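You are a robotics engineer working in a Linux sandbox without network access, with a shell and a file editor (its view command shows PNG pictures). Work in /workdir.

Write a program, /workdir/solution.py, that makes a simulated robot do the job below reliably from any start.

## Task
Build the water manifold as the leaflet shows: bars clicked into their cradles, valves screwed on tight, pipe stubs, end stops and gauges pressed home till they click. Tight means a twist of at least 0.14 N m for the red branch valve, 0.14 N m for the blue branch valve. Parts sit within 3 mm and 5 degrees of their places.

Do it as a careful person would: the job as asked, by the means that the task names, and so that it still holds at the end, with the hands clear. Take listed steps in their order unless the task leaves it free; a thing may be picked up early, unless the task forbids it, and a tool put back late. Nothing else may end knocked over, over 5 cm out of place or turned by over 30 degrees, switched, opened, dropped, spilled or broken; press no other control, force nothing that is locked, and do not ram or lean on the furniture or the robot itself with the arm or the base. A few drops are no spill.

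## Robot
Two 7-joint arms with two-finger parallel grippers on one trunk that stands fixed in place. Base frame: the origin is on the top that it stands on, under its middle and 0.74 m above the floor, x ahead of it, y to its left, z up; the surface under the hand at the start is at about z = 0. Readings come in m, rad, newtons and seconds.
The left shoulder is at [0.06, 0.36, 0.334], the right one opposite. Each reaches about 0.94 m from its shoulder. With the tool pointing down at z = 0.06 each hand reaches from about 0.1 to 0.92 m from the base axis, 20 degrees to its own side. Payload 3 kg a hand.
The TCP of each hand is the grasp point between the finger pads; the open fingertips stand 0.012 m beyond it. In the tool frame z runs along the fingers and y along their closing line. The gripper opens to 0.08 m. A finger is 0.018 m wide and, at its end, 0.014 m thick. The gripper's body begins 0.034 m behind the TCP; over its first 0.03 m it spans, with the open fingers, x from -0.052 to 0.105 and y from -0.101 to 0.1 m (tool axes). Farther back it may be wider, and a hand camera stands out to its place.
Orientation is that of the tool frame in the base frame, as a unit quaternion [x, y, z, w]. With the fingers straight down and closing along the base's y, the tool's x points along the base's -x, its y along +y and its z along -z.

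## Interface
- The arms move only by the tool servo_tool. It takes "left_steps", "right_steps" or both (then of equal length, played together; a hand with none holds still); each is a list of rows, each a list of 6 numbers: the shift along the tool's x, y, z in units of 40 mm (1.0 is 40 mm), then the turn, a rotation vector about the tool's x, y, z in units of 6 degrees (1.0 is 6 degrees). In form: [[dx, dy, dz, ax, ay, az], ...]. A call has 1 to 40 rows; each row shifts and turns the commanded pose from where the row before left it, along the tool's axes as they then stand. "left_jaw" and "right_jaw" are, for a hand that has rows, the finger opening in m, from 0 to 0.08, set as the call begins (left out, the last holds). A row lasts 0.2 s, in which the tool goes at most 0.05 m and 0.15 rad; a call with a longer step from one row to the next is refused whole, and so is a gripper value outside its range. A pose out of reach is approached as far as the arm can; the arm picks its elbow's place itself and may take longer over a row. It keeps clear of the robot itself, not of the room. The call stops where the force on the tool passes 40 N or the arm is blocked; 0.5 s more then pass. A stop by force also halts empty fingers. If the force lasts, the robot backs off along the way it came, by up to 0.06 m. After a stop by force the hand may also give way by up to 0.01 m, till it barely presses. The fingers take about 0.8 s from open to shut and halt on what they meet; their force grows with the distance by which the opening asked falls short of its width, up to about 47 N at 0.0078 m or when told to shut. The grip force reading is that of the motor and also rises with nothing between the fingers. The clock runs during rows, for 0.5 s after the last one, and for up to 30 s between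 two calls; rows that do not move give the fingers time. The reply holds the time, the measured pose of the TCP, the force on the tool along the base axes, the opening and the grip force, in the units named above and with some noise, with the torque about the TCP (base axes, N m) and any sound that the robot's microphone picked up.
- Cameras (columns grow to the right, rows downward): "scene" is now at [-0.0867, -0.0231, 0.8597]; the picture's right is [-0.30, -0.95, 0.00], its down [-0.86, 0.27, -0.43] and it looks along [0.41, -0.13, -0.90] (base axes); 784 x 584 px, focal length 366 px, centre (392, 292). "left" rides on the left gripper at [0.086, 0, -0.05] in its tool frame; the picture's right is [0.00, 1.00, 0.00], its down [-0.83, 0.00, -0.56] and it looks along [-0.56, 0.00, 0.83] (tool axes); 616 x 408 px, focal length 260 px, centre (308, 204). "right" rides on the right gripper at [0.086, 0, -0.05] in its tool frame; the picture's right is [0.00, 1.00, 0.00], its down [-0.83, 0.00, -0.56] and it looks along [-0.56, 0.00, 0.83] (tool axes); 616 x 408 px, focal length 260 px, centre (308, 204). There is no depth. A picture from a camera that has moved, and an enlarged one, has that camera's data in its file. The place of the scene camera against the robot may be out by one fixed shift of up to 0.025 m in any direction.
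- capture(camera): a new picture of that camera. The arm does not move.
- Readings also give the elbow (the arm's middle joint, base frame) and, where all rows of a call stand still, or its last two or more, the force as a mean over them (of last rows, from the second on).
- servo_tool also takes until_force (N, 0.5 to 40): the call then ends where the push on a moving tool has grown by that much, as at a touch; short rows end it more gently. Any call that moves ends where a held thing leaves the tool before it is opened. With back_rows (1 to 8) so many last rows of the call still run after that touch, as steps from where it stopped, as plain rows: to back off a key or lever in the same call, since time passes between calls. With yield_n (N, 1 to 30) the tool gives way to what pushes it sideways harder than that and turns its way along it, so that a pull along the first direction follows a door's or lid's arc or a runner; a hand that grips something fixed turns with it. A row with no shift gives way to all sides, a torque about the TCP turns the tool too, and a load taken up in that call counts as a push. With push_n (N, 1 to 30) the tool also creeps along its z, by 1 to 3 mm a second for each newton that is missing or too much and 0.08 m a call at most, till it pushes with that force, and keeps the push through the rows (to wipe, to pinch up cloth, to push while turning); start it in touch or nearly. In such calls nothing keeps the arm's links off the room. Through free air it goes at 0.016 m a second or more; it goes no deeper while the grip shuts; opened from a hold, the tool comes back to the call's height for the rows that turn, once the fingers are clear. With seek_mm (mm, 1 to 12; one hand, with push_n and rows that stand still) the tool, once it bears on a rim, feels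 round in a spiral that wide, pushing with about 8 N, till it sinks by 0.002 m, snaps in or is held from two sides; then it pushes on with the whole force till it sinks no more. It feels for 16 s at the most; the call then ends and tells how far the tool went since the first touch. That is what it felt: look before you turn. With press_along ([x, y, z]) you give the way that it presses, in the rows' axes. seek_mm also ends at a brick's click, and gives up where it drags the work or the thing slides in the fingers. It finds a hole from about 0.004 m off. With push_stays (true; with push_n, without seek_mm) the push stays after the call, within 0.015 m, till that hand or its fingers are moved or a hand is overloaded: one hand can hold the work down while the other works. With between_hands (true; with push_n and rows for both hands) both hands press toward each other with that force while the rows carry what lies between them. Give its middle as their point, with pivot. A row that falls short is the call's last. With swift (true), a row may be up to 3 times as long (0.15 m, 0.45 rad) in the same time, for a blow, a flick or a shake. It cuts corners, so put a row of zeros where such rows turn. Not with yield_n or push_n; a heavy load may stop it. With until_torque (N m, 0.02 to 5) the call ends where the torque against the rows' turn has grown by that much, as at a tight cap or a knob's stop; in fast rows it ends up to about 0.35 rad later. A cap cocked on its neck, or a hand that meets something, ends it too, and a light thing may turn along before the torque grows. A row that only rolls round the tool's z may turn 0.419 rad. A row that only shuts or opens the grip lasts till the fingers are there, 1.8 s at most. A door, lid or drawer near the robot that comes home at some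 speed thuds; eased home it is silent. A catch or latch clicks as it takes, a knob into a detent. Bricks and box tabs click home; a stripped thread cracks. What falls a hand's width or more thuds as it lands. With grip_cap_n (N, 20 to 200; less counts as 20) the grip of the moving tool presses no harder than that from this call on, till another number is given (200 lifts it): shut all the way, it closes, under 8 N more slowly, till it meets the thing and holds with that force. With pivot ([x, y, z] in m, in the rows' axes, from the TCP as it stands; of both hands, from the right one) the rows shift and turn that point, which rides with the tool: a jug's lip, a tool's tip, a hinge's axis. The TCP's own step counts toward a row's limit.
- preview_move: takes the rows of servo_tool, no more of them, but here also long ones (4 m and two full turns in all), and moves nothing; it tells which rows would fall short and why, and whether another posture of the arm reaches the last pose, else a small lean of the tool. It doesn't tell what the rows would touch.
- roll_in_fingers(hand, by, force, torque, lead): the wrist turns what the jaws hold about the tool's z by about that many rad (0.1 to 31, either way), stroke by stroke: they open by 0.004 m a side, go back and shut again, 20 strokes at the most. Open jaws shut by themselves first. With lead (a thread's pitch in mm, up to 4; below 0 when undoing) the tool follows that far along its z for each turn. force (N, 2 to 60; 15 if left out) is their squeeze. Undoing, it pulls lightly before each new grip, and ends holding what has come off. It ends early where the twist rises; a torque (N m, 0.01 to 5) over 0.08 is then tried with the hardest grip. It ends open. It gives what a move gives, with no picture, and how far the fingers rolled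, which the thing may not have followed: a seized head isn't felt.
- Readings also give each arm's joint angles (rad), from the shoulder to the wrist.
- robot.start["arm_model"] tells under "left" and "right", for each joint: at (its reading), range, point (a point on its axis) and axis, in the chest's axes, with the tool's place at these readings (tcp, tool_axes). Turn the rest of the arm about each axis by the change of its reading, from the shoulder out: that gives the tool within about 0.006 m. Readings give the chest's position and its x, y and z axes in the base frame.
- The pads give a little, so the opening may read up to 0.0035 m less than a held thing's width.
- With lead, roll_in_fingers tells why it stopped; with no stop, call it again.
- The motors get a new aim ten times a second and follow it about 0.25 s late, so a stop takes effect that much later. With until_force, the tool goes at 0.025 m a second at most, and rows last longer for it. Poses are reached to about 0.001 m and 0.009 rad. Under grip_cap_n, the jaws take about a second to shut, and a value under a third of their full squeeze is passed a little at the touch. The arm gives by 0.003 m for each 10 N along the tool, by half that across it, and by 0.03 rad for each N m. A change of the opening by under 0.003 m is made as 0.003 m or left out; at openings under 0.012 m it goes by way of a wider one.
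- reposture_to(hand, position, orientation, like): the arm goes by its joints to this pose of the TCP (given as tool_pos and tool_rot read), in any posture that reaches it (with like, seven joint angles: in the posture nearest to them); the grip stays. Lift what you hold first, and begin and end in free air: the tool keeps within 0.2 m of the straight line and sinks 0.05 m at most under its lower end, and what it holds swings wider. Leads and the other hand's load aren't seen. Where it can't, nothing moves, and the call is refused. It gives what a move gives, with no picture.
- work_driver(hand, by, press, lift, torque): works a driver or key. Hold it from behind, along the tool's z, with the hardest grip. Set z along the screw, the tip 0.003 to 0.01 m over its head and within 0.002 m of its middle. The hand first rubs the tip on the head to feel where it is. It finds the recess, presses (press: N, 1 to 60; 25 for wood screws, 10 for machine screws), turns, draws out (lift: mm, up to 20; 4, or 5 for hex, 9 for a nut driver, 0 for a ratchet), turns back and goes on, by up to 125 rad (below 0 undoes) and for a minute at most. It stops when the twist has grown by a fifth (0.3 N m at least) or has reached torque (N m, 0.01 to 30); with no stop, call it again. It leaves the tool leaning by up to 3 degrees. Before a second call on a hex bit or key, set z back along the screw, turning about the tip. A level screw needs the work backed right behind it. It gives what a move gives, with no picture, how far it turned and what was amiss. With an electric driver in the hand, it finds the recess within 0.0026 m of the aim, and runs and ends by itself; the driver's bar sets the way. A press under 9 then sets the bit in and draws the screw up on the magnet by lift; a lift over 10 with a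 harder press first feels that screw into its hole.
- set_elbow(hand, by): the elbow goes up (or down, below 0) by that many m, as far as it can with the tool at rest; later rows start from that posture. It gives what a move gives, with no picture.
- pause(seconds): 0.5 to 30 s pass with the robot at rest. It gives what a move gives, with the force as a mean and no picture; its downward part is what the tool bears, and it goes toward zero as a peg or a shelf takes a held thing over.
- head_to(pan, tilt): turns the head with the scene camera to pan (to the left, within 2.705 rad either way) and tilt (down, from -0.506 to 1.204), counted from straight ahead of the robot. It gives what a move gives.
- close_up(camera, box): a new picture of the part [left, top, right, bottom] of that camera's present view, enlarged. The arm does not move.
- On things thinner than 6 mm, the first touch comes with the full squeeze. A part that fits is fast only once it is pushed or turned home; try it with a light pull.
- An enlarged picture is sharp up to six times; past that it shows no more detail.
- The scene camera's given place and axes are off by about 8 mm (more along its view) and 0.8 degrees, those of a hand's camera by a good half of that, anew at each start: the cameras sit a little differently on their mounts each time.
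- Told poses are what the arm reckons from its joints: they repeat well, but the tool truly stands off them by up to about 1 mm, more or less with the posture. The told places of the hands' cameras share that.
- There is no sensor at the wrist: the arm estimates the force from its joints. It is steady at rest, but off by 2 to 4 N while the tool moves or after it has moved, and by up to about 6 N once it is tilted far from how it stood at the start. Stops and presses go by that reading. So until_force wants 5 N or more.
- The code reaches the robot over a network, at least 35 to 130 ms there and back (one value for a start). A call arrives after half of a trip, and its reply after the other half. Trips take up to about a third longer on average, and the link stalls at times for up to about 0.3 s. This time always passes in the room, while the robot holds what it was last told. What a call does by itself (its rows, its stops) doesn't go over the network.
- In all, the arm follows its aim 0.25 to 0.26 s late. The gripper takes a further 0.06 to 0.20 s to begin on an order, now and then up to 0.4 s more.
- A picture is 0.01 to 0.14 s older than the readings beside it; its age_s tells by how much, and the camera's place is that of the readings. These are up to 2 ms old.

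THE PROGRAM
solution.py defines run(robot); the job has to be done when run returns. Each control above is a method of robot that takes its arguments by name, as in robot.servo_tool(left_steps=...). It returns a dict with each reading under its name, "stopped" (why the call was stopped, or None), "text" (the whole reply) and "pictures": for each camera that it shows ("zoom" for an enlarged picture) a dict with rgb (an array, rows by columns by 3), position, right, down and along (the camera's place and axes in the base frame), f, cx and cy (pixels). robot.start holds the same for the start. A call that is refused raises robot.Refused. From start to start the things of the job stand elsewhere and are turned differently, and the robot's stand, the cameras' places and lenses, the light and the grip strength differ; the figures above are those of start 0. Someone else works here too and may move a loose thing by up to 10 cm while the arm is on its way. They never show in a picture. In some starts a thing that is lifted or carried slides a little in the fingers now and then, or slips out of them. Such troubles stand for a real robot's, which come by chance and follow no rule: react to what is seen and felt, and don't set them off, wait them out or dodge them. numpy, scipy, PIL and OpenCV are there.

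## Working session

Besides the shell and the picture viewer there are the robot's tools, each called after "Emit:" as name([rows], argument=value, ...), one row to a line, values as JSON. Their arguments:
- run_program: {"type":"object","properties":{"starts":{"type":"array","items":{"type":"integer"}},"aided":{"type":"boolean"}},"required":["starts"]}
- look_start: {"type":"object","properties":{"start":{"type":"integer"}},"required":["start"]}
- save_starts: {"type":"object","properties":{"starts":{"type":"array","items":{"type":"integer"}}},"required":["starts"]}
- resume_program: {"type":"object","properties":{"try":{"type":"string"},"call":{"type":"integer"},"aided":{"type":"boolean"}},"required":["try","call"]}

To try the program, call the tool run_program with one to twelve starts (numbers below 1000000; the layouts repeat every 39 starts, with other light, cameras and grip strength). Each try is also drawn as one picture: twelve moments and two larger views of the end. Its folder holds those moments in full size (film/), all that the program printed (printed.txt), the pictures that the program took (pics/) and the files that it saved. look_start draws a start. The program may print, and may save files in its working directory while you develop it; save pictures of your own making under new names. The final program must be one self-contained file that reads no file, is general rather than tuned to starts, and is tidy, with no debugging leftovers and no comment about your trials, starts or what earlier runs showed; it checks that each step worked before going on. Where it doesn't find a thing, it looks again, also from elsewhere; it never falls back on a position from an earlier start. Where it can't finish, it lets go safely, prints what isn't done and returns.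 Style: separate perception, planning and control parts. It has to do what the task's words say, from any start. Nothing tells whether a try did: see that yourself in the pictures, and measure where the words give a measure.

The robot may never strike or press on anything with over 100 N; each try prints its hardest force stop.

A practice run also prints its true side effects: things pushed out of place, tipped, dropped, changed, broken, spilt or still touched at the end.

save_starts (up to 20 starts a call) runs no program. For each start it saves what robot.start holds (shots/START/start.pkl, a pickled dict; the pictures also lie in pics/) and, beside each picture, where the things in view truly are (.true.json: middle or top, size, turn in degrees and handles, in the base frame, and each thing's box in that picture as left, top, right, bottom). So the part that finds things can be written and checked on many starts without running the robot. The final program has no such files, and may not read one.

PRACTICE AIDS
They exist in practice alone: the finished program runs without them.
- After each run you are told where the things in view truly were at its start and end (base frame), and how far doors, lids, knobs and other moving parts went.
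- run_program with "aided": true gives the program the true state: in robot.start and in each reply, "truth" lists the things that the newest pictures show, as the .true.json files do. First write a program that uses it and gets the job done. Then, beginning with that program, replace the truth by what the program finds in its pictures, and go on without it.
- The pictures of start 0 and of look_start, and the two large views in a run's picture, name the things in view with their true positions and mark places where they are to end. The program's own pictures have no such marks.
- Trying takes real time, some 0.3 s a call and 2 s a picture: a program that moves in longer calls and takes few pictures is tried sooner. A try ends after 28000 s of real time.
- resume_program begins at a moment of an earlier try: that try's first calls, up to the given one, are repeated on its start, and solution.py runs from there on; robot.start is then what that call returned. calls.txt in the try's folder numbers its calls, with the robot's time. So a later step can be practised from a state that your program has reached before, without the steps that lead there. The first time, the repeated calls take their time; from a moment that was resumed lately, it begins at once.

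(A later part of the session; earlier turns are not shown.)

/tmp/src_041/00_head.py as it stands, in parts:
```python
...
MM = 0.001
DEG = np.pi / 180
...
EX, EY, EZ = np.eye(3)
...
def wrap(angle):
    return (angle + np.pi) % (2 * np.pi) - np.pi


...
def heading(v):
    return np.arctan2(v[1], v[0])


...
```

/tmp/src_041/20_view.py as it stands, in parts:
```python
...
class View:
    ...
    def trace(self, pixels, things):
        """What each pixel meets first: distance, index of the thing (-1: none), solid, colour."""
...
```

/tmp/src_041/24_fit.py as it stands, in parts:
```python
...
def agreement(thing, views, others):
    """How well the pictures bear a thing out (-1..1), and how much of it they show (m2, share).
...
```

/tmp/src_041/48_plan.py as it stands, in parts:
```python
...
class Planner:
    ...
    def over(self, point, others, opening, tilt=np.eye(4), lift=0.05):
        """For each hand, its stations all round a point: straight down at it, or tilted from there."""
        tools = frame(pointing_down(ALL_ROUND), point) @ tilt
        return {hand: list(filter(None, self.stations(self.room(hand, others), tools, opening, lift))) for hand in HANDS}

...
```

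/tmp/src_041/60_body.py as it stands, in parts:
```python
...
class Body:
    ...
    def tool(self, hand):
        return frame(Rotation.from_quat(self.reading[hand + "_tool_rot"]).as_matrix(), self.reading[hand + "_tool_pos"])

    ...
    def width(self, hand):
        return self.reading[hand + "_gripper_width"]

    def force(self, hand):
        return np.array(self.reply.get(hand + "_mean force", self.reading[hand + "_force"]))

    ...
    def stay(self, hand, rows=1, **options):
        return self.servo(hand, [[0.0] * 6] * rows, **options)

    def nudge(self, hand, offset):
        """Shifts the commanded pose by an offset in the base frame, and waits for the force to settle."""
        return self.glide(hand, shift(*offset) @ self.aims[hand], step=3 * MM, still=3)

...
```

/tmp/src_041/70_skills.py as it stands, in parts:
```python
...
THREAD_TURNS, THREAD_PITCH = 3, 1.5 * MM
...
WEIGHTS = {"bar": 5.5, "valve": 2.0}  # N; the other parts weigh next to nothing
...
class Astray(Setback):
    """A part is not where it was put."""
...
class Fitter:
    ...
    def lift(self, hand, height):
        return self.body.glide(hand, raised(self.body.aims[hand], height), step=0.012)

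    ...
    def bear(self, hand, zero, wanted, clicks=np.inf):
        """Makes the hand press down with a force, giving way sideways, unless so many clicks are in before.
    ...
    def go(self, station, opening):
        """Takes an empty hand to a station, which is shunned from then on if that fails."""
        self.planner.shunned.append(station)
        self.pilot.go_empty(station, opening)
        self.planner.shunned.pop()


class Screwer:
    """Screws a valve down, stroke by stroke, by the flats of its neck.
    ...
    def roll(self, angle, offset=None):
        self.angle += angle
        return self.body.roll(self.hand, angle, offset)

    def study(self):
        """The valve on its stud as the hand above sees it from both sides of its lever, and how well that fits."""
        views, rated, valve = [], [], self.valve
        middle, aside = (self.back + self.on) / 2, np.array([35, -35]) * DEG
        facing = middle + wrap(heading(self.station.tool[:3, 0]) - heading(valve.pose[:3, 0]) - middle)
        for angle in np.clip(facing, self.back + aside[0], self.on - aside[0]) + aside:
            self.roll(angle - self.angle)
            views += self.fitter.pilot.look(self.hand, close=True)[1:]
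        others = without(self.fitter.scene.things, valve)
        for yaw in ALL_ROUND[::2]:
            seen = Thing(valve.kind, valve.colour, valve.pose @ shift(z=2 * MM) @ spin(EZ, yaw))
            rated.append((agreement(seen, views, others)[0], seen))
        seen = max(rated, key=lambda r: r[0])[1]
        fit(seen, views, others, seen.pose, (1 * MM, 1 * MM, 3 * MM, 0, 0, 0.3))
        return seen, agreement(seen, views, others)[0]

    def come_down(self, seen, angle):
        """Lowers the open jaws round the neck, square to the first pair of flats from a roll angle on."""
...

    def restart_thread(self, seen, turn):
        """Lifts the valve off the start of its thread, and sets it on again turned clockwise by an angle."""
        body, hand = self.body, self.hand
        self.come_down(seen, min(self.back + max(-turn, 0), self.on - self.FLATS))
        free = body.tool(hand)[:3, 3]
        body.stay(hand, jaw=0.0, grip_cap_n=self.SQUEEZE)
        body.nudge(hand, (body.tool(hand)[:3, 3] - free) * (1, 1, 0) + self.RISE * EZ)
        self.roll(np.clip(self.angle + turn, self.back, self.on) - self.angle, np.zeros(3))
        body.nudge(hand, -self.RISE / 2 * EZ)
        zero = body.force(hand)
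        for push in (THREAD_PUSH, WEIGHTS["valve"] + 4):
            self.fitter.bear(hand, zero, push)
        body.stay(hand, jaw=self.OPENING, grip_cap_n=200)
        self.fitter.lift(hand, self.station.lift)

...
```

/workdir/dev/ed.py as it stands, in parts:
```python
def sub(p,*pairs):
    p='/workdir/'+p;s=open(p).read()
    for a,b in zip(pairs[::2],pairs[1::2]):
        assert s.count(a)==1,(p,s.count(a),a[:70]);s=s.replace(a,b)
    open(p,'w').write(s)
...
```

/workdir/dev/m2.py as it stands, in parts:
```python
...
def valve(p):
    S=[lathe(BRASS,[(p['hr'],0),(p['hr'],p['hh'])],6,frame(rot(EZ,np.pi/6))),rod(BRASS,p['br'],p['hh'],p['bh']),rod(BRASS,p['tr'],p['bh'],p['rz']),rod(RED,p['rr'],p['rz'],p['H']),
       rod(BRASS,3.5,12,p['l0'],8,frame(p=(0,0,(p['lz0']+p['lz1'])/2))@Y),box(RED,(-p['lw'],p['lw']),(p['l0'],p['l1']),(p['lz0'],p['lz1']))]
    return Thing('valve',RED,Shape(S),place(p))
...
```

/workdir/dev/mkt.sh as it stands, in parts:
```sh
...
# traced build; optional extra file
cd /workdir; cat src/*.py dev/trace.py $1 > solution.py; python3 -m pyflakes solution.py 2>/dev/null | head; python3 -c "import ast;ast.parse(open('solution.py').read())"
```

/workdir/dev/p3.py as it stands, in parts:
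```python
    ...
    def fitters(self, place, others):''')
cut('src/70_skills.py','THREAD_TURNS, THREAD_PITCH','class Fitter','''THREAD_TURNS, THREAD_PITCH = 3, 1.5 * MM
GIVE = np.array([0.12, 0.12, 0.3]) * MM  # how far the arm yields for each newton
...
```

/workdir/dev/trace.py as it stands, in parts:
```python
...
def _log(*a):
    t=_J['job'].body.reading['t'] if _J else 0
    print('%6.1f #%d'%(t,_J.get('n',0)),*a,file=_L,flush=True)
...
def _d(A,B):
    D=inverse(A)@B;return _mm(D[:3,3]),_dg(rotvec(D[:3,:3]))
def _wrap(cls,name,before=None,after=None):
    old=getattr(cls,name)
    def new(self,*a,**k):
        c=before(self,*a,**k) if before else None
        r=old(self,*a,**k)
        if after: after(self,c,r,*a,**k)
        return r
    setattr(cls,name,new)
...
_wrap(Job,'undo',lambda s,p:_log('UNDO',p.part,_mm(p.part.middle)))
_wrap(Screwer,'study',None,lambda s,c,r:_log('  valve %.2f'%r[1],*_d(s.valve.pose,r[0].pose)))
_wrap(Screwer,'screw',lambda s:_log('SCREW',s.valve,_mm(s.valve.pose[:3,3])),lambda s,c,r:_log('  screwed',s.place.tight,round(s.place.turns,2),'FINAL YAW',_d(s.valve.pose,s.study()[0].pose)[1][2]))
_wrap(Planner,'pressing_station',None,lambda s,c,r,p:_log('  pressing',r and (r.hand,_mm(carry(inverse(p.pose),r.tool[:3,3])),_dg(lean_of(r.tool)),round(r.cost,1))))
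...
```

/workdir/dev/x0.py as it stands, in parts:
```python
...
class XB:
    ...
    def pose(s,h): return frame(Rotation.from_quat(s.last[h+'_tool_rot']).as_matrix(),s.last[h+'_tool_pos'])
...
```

```bash
cd /workdir && python3 - <<'EOF'
import sys;sys.path.insert(0,'dev')
from ed import *
p='src/70_skills.py'
s=open(p).read()
i=s.index('    def restart_thread(self, seen, turn):')
s=s[:i]+'''    def askew(self, seen):
        """By how much the lever has to turn clockwise to stand as the leaflet shows it."""
        return wrap(heading(seen.pose[:3, 0]) - heading(self.valve.pose[:3, 0]))

    def restart_thread(self, seen):
        """Backs the valve off the start of its thread, lifts it, and sets it on again with its lever right."""
        body, hand, turn = self.body, self.hand, self.askew(seen) - self.OVERRUN
        back_off = self.LEG + max(-turn, 0)
        self.come_down(seen, min(self.back + back_off, self.on - self.FLATS))
        free, goal = body.tool(hand)[:3, 3], np.clip(self.angle + turn, self.back, self.on)
        body.stay(hand, jaw=0.0, grip_cap_n=self.SQUEEZE)
        self.roll(max(-back_off, self.back - self.angle), (body.tool(hand)[:3, 3] - free) * (1, 1, 0))
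        body.nudge(hand, self.RISE * EZ)
        self.roll(goal - self.angle, np.zeros(3))
        body.nudge(hand, -self.RISE / 2 * EZ)
        zero = body.force(hand)
        for push in (THREAD_PUSH, WEIGHTS["valve"] + 4):
            self.fitter.bear(hand, zero, push)
        body.stay(hand, jaw=self.OPENING, grip_cap_n=200)
        self.fitter.lift(hand, self.station.lift)
        self.place.turns = 0.0

    def set_lever(self):
        """Makes sure that a valve starts its thread with the lever right; gives it as it is then seen."""
        for tries_left in (2, 1, 0):
            seen = self.study()
            if self.place.turns or abs(self.askew(seen) - self.OVERRUN) < 4 * DEG or not tries_left:
                return seen
            self.restart_thread(seen)

    def stroke(self, most):
        """Grips the valve and turns it by up to an angle, following it; gives the angle, and whether it's tight."""
        body, hand, start, widths, tight = self.body, self.hand, self.angle, [], False
        free, leg = body.tool(hand)[:3, 3], np.copysign(self.LEG, most)
        sinks = THREAD_PITCH * leg / (2 * np.pi)
        body.stay(hand, jaw=0.0, grip_cap_n=self.SQUEEZE if most > 0 else 200)
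        body.nudge(hand, -self.LEAN * EZ)
        while self.back <= self.angle + leg <= self.on and abs(self.angle - start) < abs(most) and not tight:
            widths.append(body.width(hand))
            pulled = (body.tool(hand)[:3, 3] - free) * (1, 1, 0)
            free = free + pulled
            if self.roll(leg, pulled - sinks * EZ):
                break
            tight = most > 0 and body.width(hand) > min(widths) + 0.5 * MM
        body.stay(hand, jaw=self.OPENING, grip_cap_n=200)
        body.nudge(hand, (self.LEAN + len(widths) * sinks) * EZ)
        return self.angle - start, tight

    def drive(self, seen, turns):
        """Turns the valve so many times round, clockwise if above 0, or till it is tight."""
        place, first = self.place, self.back if turns > 0 else self.on - self.FLATS
        goal, place.tight, tight = place.turns + turns, False, False
        self.come_down(seen, first)
        while (goal - place.turns) * turns > 0 and not tight:
            self.roll(-((self.angle - first) // self.FLATS) * self.FLATS)
            angle, tight = self.stroke(2 * np.pi * (goal - place.turns))
            place.turns += angle / (2 * np.pi)
        place.tight = tight and place.turns > THREAD_TURNS - 0.5
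        self.fitter.lift(self.hand, self.station.lift)

    def screw(self):
        """Screws the valve tight. If the thread took late and the lever ends askew, it starts over."""
        self.fitter.go(self.station, self.OPENING)
        for tries_left in (2, 1, 0):
            self.drive(self.set_lever(), THREAD_TURNS + 1)
            seen = self.study()
            if not self.place.tight or abs(self.askew(seen)) < 4.5 * DEG or not tries_left:
                return
            self.drive(seen, -THREAD_TURNS - 0.02)
            self.restart_thread(self.study())
'''
open(p,'w').write(s)
sub(p,'''"""The valve on its stud as the hand above sees it from both sides of its lever, and how well that fits."""''','''"""The valve on its stud, as the hand above sees it from both sides of its lever."""''',
'''        return seen, agreement(seen, views, others)[0]
''','''        if agreement(seen, views, others)[0] < 0.15 and not self.place.turns:
            raise Astray(valve)
        return seen
''')
sub('dev/trace.py',"""_log('  valve %.2f'%r[1],*_d(s.valve.pose,r[0].pose)))""","""_log('  valve 0.00',*_d(s.valve.pose,r.pose)))
_wrap(Screwer,'restart_thread',lambda s,v:_log('  RESTART'))
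_wrap(Screwer,'drive',None,lambda s,c,r,v,t:_log('  drove',t,s.place.tight,round(s.place.turns,2)))""",
""",round(s.place.turns,2),'FINAL YAW',_d(s.valve.pose,s.study()[0].pose)[1][2]))""",""",round(s.place.turns,2)))""")
EOF
cat > dev/x_redo.py <<'EOF'


def _screw(self):
    global THREAD_PUSH
    self.fitter.go(self.station,self.OPENING)
    for rnd in range(2):
        k=_J['k']=_J.get('k',int(abs(self.body.reading['left_tool_pos'][0])*1e4))+1
        THREAD_PUSH,self.RISE=[(13,5*MM),(22,5*MM),(13,7*MM)][k%3]
        self.restart_thread(self.study());seen=self.set_lever();a=self.askew(seen)
        self.drive(seen,THREAD_TURNS+1);seen=self.study();_log('RESULT',k%3,self.hand,rnd,'%.1f %.1f'%(a/DEG,self.askew(seen)/DEG),self.place.tight,round(self.place.turns,2))
        if rnd==0: self.drive(seen,-THREAD_TURNS-0.02)
    THREAD_PUSH=13
Screwer.screw=_screw
_ls=leaflet_steps
def leaflet_steps(board): return _ls(board)[:8]
EOF
bash dev/mkt.sh dev/x_redo.py; sed -n '/^class Screwer/,/def askew/p' src/70_skills.py
```

```text
class Screwer:
    """Screws a valve down, stroke by stroke, by the flats of its neck.

    A tight valve forces the jaws apart as they turn on. That is felt, and it keeps the twist within bounds.
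    The thread has whole turns, so the lever ends up the way it stood when the thread was started.
    """
    HEIGHT, OPENING = VALVE_TOP + 4 * MM, 36 * MM
    SQUEEZE, LEAN = 28, 1.5 * MM  # N in the grip; how far the hand is pushed down against the arm's give
    FLATS, LEG = 60 * DEG, 20 * DEG
    RISE = 5 * MM  # lifts a valve off its thread, not off its stud
    OVERRUN = 0.7 * DEG  # tightening takes the lever this much farther on

    def __init__(self, fitter, place):
        self.fitter, self.body, self.place, self.valve = fitter, fitter.body, place, place.part
        found = fitter.planner.turning_station(carry(self.valve.pose, self.HEIGHT * EZ), self.OPENING)
        if found is None:
            raise OutOfReach(f"no hand has room to turn the {self.valve}")
        self.station, self.back, self.on = found
        self.hand, self.angle = self.station.hand, 0.0

    def roll(self, angle, offset=None):
        self.angle += angle
        return self.body.roll(self.hand, angle, offset)

    def study(self):
        """The valve on its stud, as the hand above sees it from both sides of its lever."""
        views, rated, valve = [], [], self.valve
        middle, aside = (self.back + self.on) / 2, np.array([35, -35]) * DEG
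        facing = middle + wrap(heading(self.station.tool[:3, 0]) - heading(valve.pose[:3, 0]) - middle)
        for angle in np.clip(facing, self.back + aside[0], self.on - aside[0]) + aside:
            self.roll(angle - self.angle)
            views += self.fitter.pilot.look(self.hand, close=True)[1:]
        others = without(self.fitter.scene.things, valve)
        for yaw in ALL_ROUND[::2]:
            seen = Thing(valve.kind, valve.colour, valve.pose @ shift(z=2 * MM) @ spin(EZ, yaw))
            rated.append((agreement(seen, views, others)[0], seen))
        seen = max(rated, key=lambda r: r[0])[1]
        fit(seen, views, others, seen.pose, (1 * MM, 1 * MM, 3 * MM, 0, 0, 0.3))
        if agreement(seen, views, others)[0] < 0.15 and not self.place.turns:
            raise Astray(valve)
        return seen

    def come_down(self, seen, angle):
        """Lowers the open jaws round the neck, square to the first pair of flats from a roll angle on."""
        body, hand = self.body, self.hand
        square = heading(body.aims[hand][:3, 0]) - heading(seen.pose[:3, 0])
        self.roll(angle - self.angle + (square + self.angle - angle) % self.FLATS)
        tool = frame(pointing_down(heading(-body.aims[hand][:3, 0])), (*seen.pose[:2, 3], self.station.tool[2, 3]))
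        if self.fitter.lower(hand, tool) > 2 * MM:
            raise Setback(f"something is in the way to the {self.valve}")
        body.settle(hand, tool)

    def askew(self, seen):
```

```bash
cd /workdir && ls && ls src dev && wc -l src/*.py && cat src/70_skills.py && cat dev/x_redo.py
```

```text
dev
pics
runs
shots
solution.py
src
start0
v
dev:
cl.py
colstat.py
common.py
e1.py
e2.py
e3.py
e4.py
e5.py
e6.py
e7.py
ed.py
es_data.py
es_data2.py
lg.py
lib0.py
lim.py
m1.py
m2.py
m3.py
m4.py
measure.py
mk.sh
mkt.sh
mont.py
ortho.py
p1.py
p2.py
p3.py
p4.py
q1.py
q2.py
q3.py
q4.py
show.py
sumry.py
t_33.py
t_ap.py
t_ap2.py
t_ap3.py
t_ap4.py
t_balls.py
t_bar.py
t_bar2.py
t_c.py
t_cal.py
t_cls.py
t_col.py
t_dbg.py
t_dbg2.py
t_es.py
t_es2.py
t_es3.py
t_es4.py
t_es5.py
t_es6.py
t_es7.py
t_es8.py
t_es9.py
t_find.py
t_fing.py
t_fing2.py
t_g.py
t_g2.py
t_hb.py
t_hold.py
t_hold2.py
t_kin.py
t_mc.py
t_plan.py
t_pr.py
t_press.py
t_rack.py
t_rk.py
t_rs.py
t_rs2.py
t_slips.py
t_slow.py
t_sq.py
t_stub.py
t_sur.py
t_sur2.py
t_tight.py
t_up.py
t_upd.py
t_vh.py
t_why.py
t_x.py
t_yaw.py
tab.py
trace.py
x0.py
x1.py
x2.py
x3.py
x4.py
x_drop.py
x_redo.py

src:
00_head.py
10_solids.py
12_parts.py
20_view.py
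24_fit.py
26_find.py
30_scene.py
40_kin.py
42_room.py
44_station.py
46_grasp.py
48_plan.py
60_body.py
62_pilot.py
70_skills.py
80_job.py
   124 src/00_head.py
    82 src/10_solids.py
   163 src/12_parts.py
   132 src/20_view.py
   204 src/24_fit.py
   366 src/26_find.py
   100 src/30_scene.py
   142 src/40_kin.py
   178 src/42_room.py
    66 src/44_station.py
   134 src/46_grasp.py
   332 src/48_plan.py
   169 src/60_body.py
   136 src/62_pilot.py
   405 src/70_skills.py
   171 src/80_job.py
  2904 total


# ======================================================================================
# Control: handling the parts
# ======================================================================================

THREAD_TURNS, THREAD_PITCH = 3, 1.5 * MM
THREAD_PUSH = 13  # N, to set a valve on the start of its thread
TOUCH = 6  # N, a force that is surely more than the reading's error
WEIGHTS = {"bar": 5.5, "valve": 2.0}  # N; the other parts weigh next to nothing
# A part that has gone in stands less than this above its place.
SUNK = {**dict.fromkeys(DEPTHS, 13 * MM), "bar": 3.5 * MM, "valve": 8.3 * MM}


class Astray(Setback):
    """A part is not where it was put."""

    def __init__(self, part):
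        super().__init__(f"the {part} is not where it was put")
        self.part = part


class Fitter:
    """Takes parts, sets them down, puts them on and presses them home."""

    def __init__(self, pilot, planner):
        self.pilot, self.planner = pilot, planner
        self.body, self.scene = pilot.body, pilot.scene
        self.move = self.hold = None  # the move whose part is in a hand, and how it sits there

    # --- Taking and leaving -----------------------------------------------------------

    def approach(self, move):
        """Goes over a part and looks; gives the tool pose to take it in, or None if things have changed."""
        hand, thing, planned = move.hand, move.thing, move.thing.pose
        self.pilot.go_empty(move.pick, move.grasp.opening)
        views = self.pilot.look(hand)
        self.scene.update(views, thing.middle, 0.1)
        if thing in self.scene.loose and not self.scene.confirm(thing, views):
            self.scene.loose.remove(thing)
        tool = thing.pose @ inverse(planned) @ move.grasp.tool
        distance, angle = gap(tool, move.grasp.tool)
        if thing in self.scene.loose and distance < 8 * MM and angle < 10 * DEG and np.isfinite(
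                crowding(self.pilot.room(hand), tool[None], Load(move.grasp.opening), PICK_LIFT, 0.7 * MM)[0]):
            return tool
        return None

    def lower(self, hand, tool, force=9):
        """Brings the tool gently to a pose; gives how far above it a touch stopped it."""
        stopped = self.body.glide(hand, tool, until_force=force)
        if stopped and self.body.tool(hand)[2, 3] - tool[2, 3] > 2 * MM:
            before = self.body.force(hand)[2]
            self.body.stay(hand, 2)
            if max(before, self.body.force(hand)[2]) < 3:
                stopped = self.body.glide(hand, tool, until_force=force)
        return max(self.body.tool(hand)[2, 3] - tool[2, 3], 0.0) if stopped else 0.0

    def lift(self, hand, height):
        return self.body.glide(hand, raised(self.body.aims[hand], height), step=0.012)

    def take(self, move, tool):
        body, hand = self.body, move.hand
        body.glide(hand, raised(tool, PICK_LIFT), still=1)
        if self.lower(hand, raised(tool, 1 * MM)) > 2 * MM:
            raise Setback(f"something is in the way to the {move.thing}")
        body.settle(hand, tool)
        off = (inverse(body.tool(hand)) @ tool)[:3, 3] * (1 - EY)
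        body.stay(hand, jaw=0.0)
        if abs(body.width(hand) + 1 * MM - move.grasp.width) > 4.5 * MM:
            body.stay(hand, jaw=move.grasp.opening)
            raise Setback(f"the fingers missed the {move.thing}")
        self.scene.loose.remove(move.thing)
        self.move, self.hold = move, shift(*off) @ move.grasp.hold
        if move.way != "slide":
            self.lift(hand, PICK_LIFT)
        self.check_grip()
        if move.way != "slide" and move.thing.kind == "bar":
            self.study_hold()

    def check_grip(self):
        if self.body.width(self.move.hand) < self.move.grasp.width - 9 * MM:
            raise Setback(f"the {self.move.thing} slipped out of the fingers")

    def held(self):
        return Thing(self.move.thing.kind, self.move.thing.colour, self.body.tool(self.move.hand) @ self.hold)

    def bring(self, station):
        self.pilot.go(station, Load(self.body.width(station.hand), self.move.thing, self.hold))
        self.check_grip()

    def study_hold(self):
        """Sees how the part sits in the fingers; gives the views."""
        hand = self.move.hand
        views = self.pilot.look(hand, close=True)
        self.check_grip()
        part = self.held()
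        if fit_in_hand(part, self.body.tool(hand), self.body.width(hand), views, self.scene.things) > 0.2:
            self.hold = inverse(self.body.tool(hand)) @ part.pose
        return views

    def release(self, lift):
        """Opens the fingers and raises the hand; gives the pose that the part was left in."""
        move, pose = self.move, self.held().pose
        self.body.stay(move.hand, jaw=move.grasp.opening)
        self.move = None
        self.lift(move.hand, lift)
        return pose

    def set_down(self, station, target):
        """Leaves the held part in a pose on the bench."""
        move, hand = self.move, self.move.hand
        self.bring(station)
        self.scene.update(self.study_hold(), target[:3, 3], 0.1, [self.held()])
        floor = carry(target, move.thing.shape.corners)[:, 2].min()
        for tool in [*between(station.tool, target @ inverse(self.hold), 3)[::-1], station.tool]:
            tool = raised(tool, floor - 0.5 * MM - carry(tool @ self.hold, move.thing.shape.corners)[:, 2].min())
            fall = 1 * MM - carry(tool, Load(move.grasp.opening).shape.corners)[:, 2].min()
            if fall <= 0:
                break
        tool = raised(tool, max(fall, 0))
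        self.body.glide(hand, raised(tool, station.lift), still=1)
        zero = self.body.force(hand)
        short = self.lower(hand, tool)
        self.check_grip()
        if short > 10 * MM and not (move.thing.racked and self.seek(hand, tool) < 10 * MM):
            raise Setback(f"something is where the {move.thing} was to go")
        self.bear(hand, zero, 1)
        self.leave(station.lift)

    def leave(self, lift):
        """Lets go of a part on the bench, and looks how it came to rest."""
        thing, hand = self.move.thing, self.move.hand
        thing.pose = self.release(lift)
        thing.pose = at_rest(thing.kind, thing.pose, BOARD_TOP * self.scene.on_board(thing))
        self.scene.loose.append(thing)
        if not self.scene.confirm(thing, self.pilot.look(hand)):
            self.scene.loose.remove(thing)
            self.pilot.look_over(thing.middle)

    def slide(self, move):
        stopped = self.body.glide(move.hand, raised(move.target @ inverse(self.hold), 0.5 * MM), step=0.008, turn=0.05,
                                  until_force=20)
        self.leave(move.drop.lift)
        if stopped:
            raise Setback(f"the {move.thing} would not slide")

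    # --- Putting on -------------------------------------------------------------------

    def aim(self, place):
        """Looks at the held part and at what it goes on; gives the tool pose that has the part home."""
        views, nominal = self.study_hold(), place.base.part if place.base else self.scene.board
        base = Thing(nominal.kind, nominal.colour, nominal.pose)
        turn = 0.0 if base.kind in ROUND else 0.1 if base.kind == "valve" else 0.004
        others = without(self.scene.things, nominal) + [self.held()]
        if fit(base, views, others, frame(p=base.middle), (1.5 * MM, 1.5 * MM, 0, 0, 0, turn)) < 0.15:
            base.pose = nominal.pose
            score, _, shown = agreement(base, views, others)
            if place.base and self.body.pops and score < -0.3 and shown > 0.2:
                raise Astray(nominal)
        moved = base.pose @ inverse(nominal.pose) if base.kind != "valve" else frame(p=base.pose[:3, 3] - nominal.pose[:3, 3])
        return moved @ self.move.target @ inverse(self.hold)

    def seek(self, hand, home):
        """Feels round for the hole; gives how far above home the tool then is."""
        tool = self.body.tool(hand)
        self.body.stay(hand, 3, push_n=10, seek_mm=5, press_along=(-tool[2, :3]).tolist())
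        return self.body.tool(hand)[2, 3] - home[2, 3]

    def feel_down(self, hand, zero, floor, least, force=TOUCH):
        """Lowers the tool till it bears on something or is this far over a floor; gives how far over it is.

        It gives way sideways, and takes shorter steps near the floor and in touch.
        """
        body = self.body
        for _ in range(24):
            excess, height = body.force(hand) - zero, body.tool(hand)[2, 3] - floor
            sideways = GIVE[:2] * excess[:2] * (np.linalg.norm(excess[:2]) > 4)
            step = 3 * MM if height > 5 * MM and excess[2] < 4 else 1.2 * MM
            if height < least or excess[2] > force or body.nudge(hand, (*sideways, -step)):
                break
        return body.tool(hand)[2, 3] - floor

    def put_on(self, place):
        """Lowers the held part into its place; gives the force reading of no touch, and the tool's height when it's home."""
        body, hand, kind = self.body, self.move.hand, place.part.kind
        for height in DEPTHS[kind] + np.array([18, 5]) * MM:
            home = self.aim(place)
            if gap(home, self.move.drop.tool)[1] > 20 * DEG:
                raise Setback(f"the {place.part} has turned in the fingers")
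            stopped = body.glide(hand, raised(home, height), step=0.008, still=2, until_force=12)
            if stopped and gap(body.tool(hand), raised(home, height))[0] > 4 * MM:
                raise Setback(f"something is where the {place.part} was to go")
        body.settle(hand, raised(home, height))
        body.nudge(hand, -2 * MM * EZ)
        zero, level, floor = body.force(hand), body.moment(hand), home[2, 3]
        self.feel_down(hand, zero, floor, 8 * MM)
        borne_at = np.cross(EZ, body.moment(hand) - level)
        rim = 12 * MM if kind == "bar" else SUNK[kind]
        for least, force in ((-3 * MM, TOUCH), (rim, 2 * TOUCH), (-3 * MM, TOUCH)):  # a firmer push finds a chamfer
            height = self.feel_down(hand, zero, floor, least, force)
        if height > rim:
            self.seek(hand, home)
        if kind == "bar":
            along = place.part.pose[:3, 0]
            self.ease_in(hand, zero, floor, -np.copysign(1, borne_at @ along) * along)
        self.check_grip()
        return zero, floor

    def ease_in(self, hand, zero, floor, direction):
        """Draws a bar whose end rests on a cradle's wall along till it drops in: one way, then the other."""
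        for way, steps in ((direction, 5), (-direction, 9)):
            for _ in range(steps):
                if self.feel_down(hand, zero, floor, -3 * MM) < SUNK["bar"]:
                    return
                if (zero - self.body.force(hand)) @ way > 12 or self.body.nudge(hand, 1 * MM * way):
                    break

    def bear(self, hand, zero, wanted, clicks=np.inf):
        """Makes the hand press down with a force, giving way sideways, unless so many clicks are in before.

        It reckons with the stiffest arm when it eases off, so that it never pulls.
        """
        for _ in range(7):
            excess = self.body.force(hand) - zero - wanted * EZ
            settled = abs(excess[2]) < 2.5 and np.linalg.norm(excess[:2]) < 4
            give = GIVE * (1, 1, 0.4 if excess[2] > 0 else 0.7)
            if settled or self.body.clicks >= clicks or self.body.nudge(hand, give * excess):
                break

    def press(self, hand, zero, clicks, most=34):
        """Presses down harder and harder till so many clicks are in, and tells whether they are."""
        for wanted in np.linspace(12, most - zero[2], 6):
            self.bear(hand, zero, wanted, clicks)
        return self.body.clicks >= clicks

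    def mount(self, place):
        """Puts the held part on and lets go.

        Only a round part that has slid right in is clicked home in the hand: any other would strain the bar's catch.
        """
        body, hand, kind, lift = self.body, self.move.hand, place.part.kind, self.move.drop.lift
        self.bring(self.move.drop)
        clicks = body.clicks + (kind != "valve")
        for _ in range(3):
            zero, floor = self.put_on(place)
            height = body.tool(hand)[2, 3] - floor
            if height < SUNK[kind]:
                if kind == "valve":
                    self.bear(hand, zero, THREAD_PUSH)
                elif kind != "bar" and height < 4 * MM:
                    self.press(hand, zero, clicks)
                self.bear(hand, zero, WEIGHTS.get(kind, 3) + 4)
                place.clicks = clicks
                self.scene.mounted.append(place.part)
                self.release(lift)
                return
            self.lift(hand, floor + DEPTHS[kind] + 15 * MM - body.aims[hand][2, 3])
        raise Setback(f"the {place.part} does not go in")

    def press_home(self, part, clicks):
        """Presses on a mounted part with the shut fingers till so many clicks are in."""
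        body, station = self.body, self.planner.pressing_station(part)
        if station is None:
            raise OutOfReach(f"no hand gets over the {part}")
        hand = station.hand
        self.go(station, 0.0)
        self.lower(hand, raised(station.tool, SUNK[part.kind] + 7 * MM))
        body.nudge(hand, -2 * MM * EZ)
        zero = body.force(hand)
        there = self.feel_down(hand, zero, station.tool[2, 3], -6 * MM) > -5 * MM
        if there and not self.press(hand, zero, clicks, 37):
            body.nudge(hand, -3 * MM * EZ)
        self.lift(hand, station.hover[2, 3] - body.aims[hand][2, 3])
        if not there:
            raise Astray(part)

    def go(self, station, opening):
        """Takes an empty hand to a station, which is shunned from then on if that fails."""
        self.planner.shunned.append(station)
        self.pilot.go_empty(station, opening)
        self.planner.shunned.pop()


class Screwer:
    """Screws a valve down, stroke by stroke, by the flats of its neck.

    A tight valve forces the jaws apart as they turn on. That is felt, and it keeps the twist within bounds.
    The thread has whole turns, so the lever ends up the way it stood when the thread was started.
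    """
    HEIGHT, OPENING = VALVE_TOP + 4 * MM, 36 * MM
    SQUEEZE, LEAN = 28, 1.5 * MM  # N in the grip; how far the hand is pushed down against the arm's give
    FLATS, LEG = 60 * DEG, 20 * DEG
    RISE = 5 * MM  # lifts a valve off its thread, not off its stud
    OVERRUN = 0.7 * DEG  # tightening takes the lever this much farther on

    def __init__(self, fitter, place):
        self.fitter, self.body, self.place, self.valve = fitter, fitter.body, place, place.part
        found = fitter.planner.turning_station(carry(self.valve.pose, self.HEIGHT * EZ), self.OPENING)
        if found is None:
            raise OutOfReach(f"no hand has room to turn the {self.valve}")
        self.station, self.back, self.on = found
        self.hand, self.angle = self.station.hand, 0.0

    def roll(self, angle, offset=None):
        self.angle += angle
        return self.body.roll(self.hand, angle, offset)

    def study(self):
        """The valve on its stud, as the hand above sees it from both sides of its lever."""
        views, rated, valve = [], [], self.valve
        middle, aside = (self.back + self.on) / 2, np.array([35, -35]) * DEG
        facing = middle + wrap(heading(self.station.tool[:3, 0]) - heading(valve.pose[:3, 0]) - middle)
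        for angle in np.clip(facing, self.back + aside[0], self.on - aside[0]) + aside:
            self.roll(angle - self.angle)
            views += self.fitter.pilot.look(self.hand, close=True)[1:]
        others = without(self.fitter.scene.things, valve)
        for yaw in ALL_ROUND[::2]:
            seen = Thing(valve.kind, valve.colour, valve.pose @ shift(z=2 * MM) @ spin(EZ, yaw))
            rated.append((agreement(seen, views, others)[0], seen))
        seen = max(rated, key=lambda r: r[0])[1]
        fit(seen, views, others, seen.pose, (1 * MM, 1 * MM, 3 * MM, 0, 0, 0.3))
        if agreement(seen, views, others)[0] < 0.15 and not self.place.turns:
            raise Astray(valve)
        return seen

    def come_down(self, seen, angle):
        """Lowers the open jaws round the neck, square to the first pair of flats from a roll angle on."""
        body, hand = self.body, self.hand
        square = heading(body.aims[hand][:3, 0]) - heading(seen.pose[:3, 0])
        self.roll(angle - self.angle + (square + self.angle - angle) % self.FLATS)
        tool = frame(pointing_down(heading(-body.aims[hand][:3, 0])), (*seen.pose[:2, 3], self.station.tool[2, 3]))
        if self.fitter.lower(hand, tool) > 2 * MM:
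            raise Setback(f"something is in the way to the {self.valve}")
        body.settle(hand, tool)

    def askew(self, seen):
        """By how much the lever has to turn clockwise to stand as the leaflet shows it."""
        return wrap(heading(seen.pose[:3, 0]) - heading(self.valve.pose[:3, 0]))

    def restart_thread(self, seen):
        """Backs the valve off the start of its thread, lifts it, and sets it on again with its lever right."""
        body, hand, turn = self.body, self.hand, self.askew(seen) - self.OVERRUN
        back_off = self.LEG + max(-turn, 0)
        self.come_down(seen, min(self.back + back_off, self.on - self.FLATS))
        free, goal = body.tool(hand)[:3, 3], np.clip(self.angle + turn, self.back, self.on)
        body.stay(hand, jaw=0.0, grip_cap_n=self.SQUEEZE)
        self.roll(max(-back_off, self.back - self.angle), (body.tool(hand)[:3, 3] - free) * (1, 1, 0))
        body.nudge(hand, self.RISE * EZ)
        self.roll(goal - self.angle, np.zeros(3))
        body.nudge(hand, -self.RISE / 2 * EZ)
        zero = body.force(hand)
        for push in (THREAD_PUSH, WEIGHTS["valve"] + 4):
            self.fitter.bear(hand, zero, push)
        body.stay(hand, jaw=self.OPENING, grip_cap_n=200)
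        self.fitter.lift(hand, self.station.lift)
        self.place.turns = 0.0

    def set_lever(self):
        """Makes sure that a valve starts its thread with the lever right; gives it as it is then seen."""
        for tries_left in (2, 1, 0):
            seen = self.study()
            if self.place.turns or abs(self.askew(seen) - self.OVERRUN) < 4 * DEG or not tries_left:
                return seen
            self.restart_thread(seen)

    def stroke(self, most):
        """Grips the valve and turns it by up to an angle, following it; gives the angle, and whether it's tight."""
        body, hand, start, widths, tight = self.body, self.hand, self.angle, [], False
        free, leg = body.tool(hand)[:3, 3], np.copysign(self.LEG, most)
        sinks = THREAD_PITCH * leg / (2 * np.pi)
        body.stay(hand, jaw=0.0, grip_cap_n=self.SQUEEZE if most > 0 else 200)
        body.nudge(hand, -self.LEAN * EZ)
        while self.back <= self.angle + leg <= self.on and abs(self.angle - start) < abs(most) and not tight:
            widths.append(body.width(hand))
            pulled = (body.tool(hand)[:3, 3] - free) * (1, 1, 0)
            free = free + pulled
            if self.roll(leg, pulled - sinks * EZ):
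                break
            tight = most > 0 and body.width(hand) > min(widths) + 0.5 * MM
        body.stay(hand, jaw=self.OPENING, grip_cap_n=200)
        body.nudge(hand, (self.LEAN + len(widths) * sinks) * EZ)
        return self.angle - start, tight

    def drive(self, seen, turns):
        """Turns the valve so many times round, clockwise if above 0, or till it is tight."""
        place, first = self.place, self.back if turns > 0 else self.on - self.FLATS
        goal, place.tight, tight = place.turns + turns, False, False
        self.come_down(seen, first)
        while (goal - place.turns) * turns > 0 and not tight:
            self.roll(-((self.angle - first) // self.FLATS) * self.FLATS)
            angle, tight = self.stroke(2 * np.pi * (goal - place.turns))
            place.turns += angle / (2 * np.pi)
        place.tight = tight and place.turns > THREAD_TURNS - 0.5
        self.fitter.lift(self.hand, self.station.lift)

    def screw(self):
        """Screws the valve tight. If the thread took late and the lever ends askew, it starts over."""
        self.fitter.go(self.station, self.OPENING)
        for tries_left in (2, 1, 0):
            self.drive(self.set_lever(), THREAD_TURNS + 1)
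            seen = self.study()
            if not self.place.tight or abs(self.askew(seen)) < 4.5 * DEG or not tries_left:
                return
            self.drive(seen, -THREAD_TURNS - 0.02)
            self.restart_thread(self.study())


def _screw(self):
    global THREAD_PUSH
    self.fitter.go(self.station,self.OPENING)
    for rnd in range(2):
        k=_J['k']=_J.get('k',int(abs(self.body.reading['left_tool_pos'][0])*1e4))+1
        THREAD_PUSH,self.RISE=[(13,5*MM),(22,5*MM),(13,7*MM)][k%3]
        self.restart_thread(self.study());seen=self.set_lever();a=self.askew(seen)
        self.drive(seen,THREAD_TURNS+1);seen=self.study();_log('RESULT',k%3,self.hand,rnd,'%.1f %.1f'%(a/DEG,self.askew(seen)/DEG),self.place.tight,round(self.place.turns,2))
        if rnd==0: self.drive(seen,-THREAD_TURNS-0.02)
    THREAD_PUSH=13
Screwer.screw=_screw
_ls=leaflet_steps
def leaflet_steps(board): return _ls(board)[:8]
```

```bash
cd /workdir && cat dev/mkt.sh && bash dev/mkt.sh dev/x_redo.py && python3 -m pyflakes solution.py | head -20; tail -30 solution.py; cat src/80_job.py
```

```text
#!/bin/bash
# traced build; optional extra file
cd /workdir; cat src/*.py dev/trace.py $1 > solution.py; python3 -m pyflakes solution.py 2>/dev/null | head; python3 -c "import ast;ast.parse(open('solution.py').read())"
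_wrap(Fitter,'put_on',None,lambda s,c,r,p:_log('  on:' if s.body.tool(s.move.hand)[2,3]-r[1]<SUNK[p.part.kind] else '  NOT SEATED','above',_mm(s.body.tool(s.move.hand)[2,3]-r[1]),'F',(s.body.force(s.move.hand)-r[0]).round(1).tolist()))
_wrap(Body,'reaches',None,lambda s,c,r,h,g:r or _log('  NO REACH',h,_mm(g[:3,3]),s.posture(h).tolist()))
def _sw(s,c,r,h,q,*a):
    if np.abs(s.posture(h)-q).max()>.3: _log('  POSTURE OFF',h,q.round(2).tolist(),s.posture(h).round(2).tolist())
_wrap(Body,'swing',None,_sw)
_C=open('calls.pkl','wb')
def _call(s,c,r,name,**k):
    pickle.dump((_J['n'],name,k,{a:b for a,b in r.items() if a not in('pictures','text')}),_C);_C.flush()
_wrap(Body,'call',None,_call)
_wrap(Job,'recover',lambda s,h,e:_log('SETBACK',h,e,'w',s.body.width(h)))
def run(robot):
    t0=_J['t0']=time.time();_J['c0']=time.process_time();job=_J['job']=Job(_R(robot))
    try: job.work()
    except Exception as e: _log('CRASH',traceback.format_exc());print('CRASH',repr(e))
    job.finish();_log('END',[str(p.part) for p in job.places if not p.done],'real',round(time.time()-t0),'cpu',round(time.process_time()))


def _screw(self):
    global THREAD_PUSH
    self.fitter.go(self.station,self.OPENING)
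    for rnd in range(2):
        k=_J['k']=_J.get('k',int(abs(self.body.reading['left_tool_pos'][0])*1e4))+1
        THREAD_PUSH,self.RISE=[(13,5*MM),(22,5*MM),(13,7*MM)][k%3]
        self.restart_thread(self.study());seen=self.set_lever();a=self.askew(seen)
        self.drive(seen,THREAD_TURNS+1);seen=self.study();_log('RESULT',k%3,self.hand,rnd,'%.1f %.1f'%(a/DEG,self.askew(seen)/DEG),self.place.tight,round(self.place.turns,2))
        if rnd==0: self.drive(seen,-THREAD_TURNS-0.02)
    THREAD_PUSH=13
Screwer.screw=_screw
_ls=leaflet_steps
def leaflet_steps(board): return _ls(board)[:8]


# ======================================================================================
# The job
# ======================================================================================

class Job:
    """Works through the leaflet, and deals with what goes wrong on the way."""

    def __init__(self, robot):
        self.body = Body(robot)
        self.pilot = Pilot(self.body)
        self.scene = self.pilot.scene
        self.planner = Planner(self.body.arms, self.scene, self.body.posture)
        self.fitter = Fitter(self.pilot, self.planner)
        self.places, self.mendings = [], 0

    def carry_out(self, move, place=None):
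        """Makes a move, unless the look before it shows that it has to be planned anew."""
        fitter = self.fitter
        try:
            tool = fitter.approach(move)
            if tool is None:
                if move.thing not in self.scene.loose and self.scene.missing():
                    self.planner.shunned.append(move.pick)
                    self.pilot.look_over(move.thing.middle)
                return
            fitter.take(move, tool)
            if move.way == "mount":
                fitter.mount(place)
            elif move.way == "slide":
                fitter.slide(move)
            else:
                fitter.set_down(move.drop, move.target)
        except Setback as setback:
            self.planner.shunned += [move.drop if fitter.move else move.pick] * (1 + isinstance(setback, OutOfReach))
            self.recover(move.hand, setback)

    def recover(self, hand, setback):
        """Puts back what a hand still holds, gets it clear, and looks how things stand."""
        fitter, where = self.fitter, self.body.tool(hand)[:3, 3]
        if where[2] < 0.25:
            fitter.lift(hand, 0.04)
        if fitter.move and self.body.width(hand) > 5 * MM:
            where = fitter.move.thing.middle
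            try:
                fitter.set_down(fitter.move.pick, fitter.move.thing.pose)
            except Setback as new_setback:
                setback = new_setback
                self.let_go()
        fitter.move = None
        if isinstance(setback, Astray):
            where = setback.part.middle
            self.undo(next(place for place in self.places if place.part is setback.part))
        if self.scene.missing() or not isinstance(setback, OutOfReach):
            self.pilot.look_over(where)

    def undo(self, place):
        """Counts a mounted part among the loose ones again, unless it is screwed on or carries another."""
        place.done = False
        if not place.turns and not any(p.base is place and p.part in self.scene.mounted for p in self.places):
            self.scene.mounted.remove(place.part)
            self.scene.loose.append(Thing(place.part.kind, place.part.colour, place.part.pose))
            place.clicks = 0

    def let_go(self):
        """Lowers a held part onto whatever is under it, and opens the fingers."""
        fitter = self.fitter
        if fitter.move:
            hand = fitter.move.hand
            tool = self.body.tool(hand)
            if self.body.width(hand) > 5 * MM:
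                fitter.lower(hand, raised(tool, -fitter.held().points[:, 2].min()))
            fitter.release(PICK_LIFT)

    def fetch(self, place):
        """Gets a part to its place."""
        offsets = iter([(0, 0), (0.06, 0.06), (-0.04, -0.06)])
        for _ in range(14):
            self.mend(place)
            if place.part in self.scene.mounted or (place.base and not place.base.done):
                return
            move = self.planner.next_move(place)
            if move:
                self.carry_out(move, place)
            elif (offset := next(offsets, None)) is None:
                return
            elif self.scene.missing():
                self.pilot.look_everywhere(offset)
            else:
                for part in self.planner.parts_for(place):
                    self.pilot.look_over(part.middle + np.r_[offset, 0])

    def attempt(self, skill, *arguments):
        try:
            skill(*arguments)
        except Setback as setback:
            self.recover(min(HANDS, key=lambda h: self.body.tool(h)[2, 3]), setback)

    def screw(self, place):
        Screwer(self.fitter, place).screw()

    def press(self, part, clicks):
        """Presses on a mounted part if a click is wanting."""
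        if part in self.scene.mounted and self.body.clicks < clicks:
            self.attempt(self.fitter.press_home, part, clicks)

    def mend(self, place):
        """Presses the bars again, that of a place first, where a click is wanting and a thing was heard to spring out."""
        clicks = max(place.clicks, self.clicks_due())
        if self.body.clicks >= clicks:
            self.mendings = 2 * self.body.pops
        elif self.mendings < 2 * self.body.pops:
            self.mendings += 1
            bars = [p.part for p in self.places if p.done and p.base is None]
            for bar in sorted(bars, key=lambda bar: bar is not place.bar):
                self.press(bar, clicks)

    def fasten(self, place):
        """Presses a mounted part till it clicks, or screws it tight. A bar that stays loose is to be put on anew."""
        is_valve = place.part.kind == "valve"
        for _ in range(3):
            if not is_valve:
                self.press(place.part, place.clicks)
            self.mend(place)
            if is_valve and place.part in self.scene.mounted and not place.tight and place.turns < 2 * THREAD_TURNS + 1:
                self.attempt(self.screw, place)
        if place.part in self.scene.mounted:
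            place.done = place.tight if is_valve else self.body.clicks >= place.clicks
            if not place.done and place.base is None:
                self.undo(place)

    def clicks_due(self):
        return sum(place.done and place.part.kind != "valve" for place in self.places)

    def work(self):
        self.pilot.survey()
        self.places = leaflet_steps(self.scene.board)
        for thing in list(self.planner.hemmed_in(self.places)):
            move = thing in self.scene.loose and self.planner.first_of([(thing, None, 1)])
            if move:
                self.carry_out(move)
        for place in self.places * 2:
            for _ in range(2):
                if not place.done and (place.base is None or place.base.done):
                    self.fetch(place)
                    self.fasten(place)
        for place in self.places:
            if place.done and place.part.kind in ("bar", "end stop", "gauge"):
                self.press(place.part, self.clicks_due())

    def finish(self):
        """Gets the hands clear, and tells what is left undone."""
        self.let_go()
        for hand in HANDS:
            try:
                self.pilot.park(hand)
            except Setback:
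                self.fitter.lift(hand, 0.1)
        undone = [str(place.part) for place in self.places if not place.done]
        undone += ["a part that sprang out is not clicked in again"] * (self.body.clicks < self.clicks_due())
        print("Not done: " + ", ".join(undone) if undone or not self.places else "The manifold is built.")


def run(robot):
    job = Job(robot)
    try:
        job.work()
    except (Setback, robot.Refused) as trouble:
        print(f"The work had to stop: {trouble}")
    job.finish()
python3.13: No module named pyflakes
```

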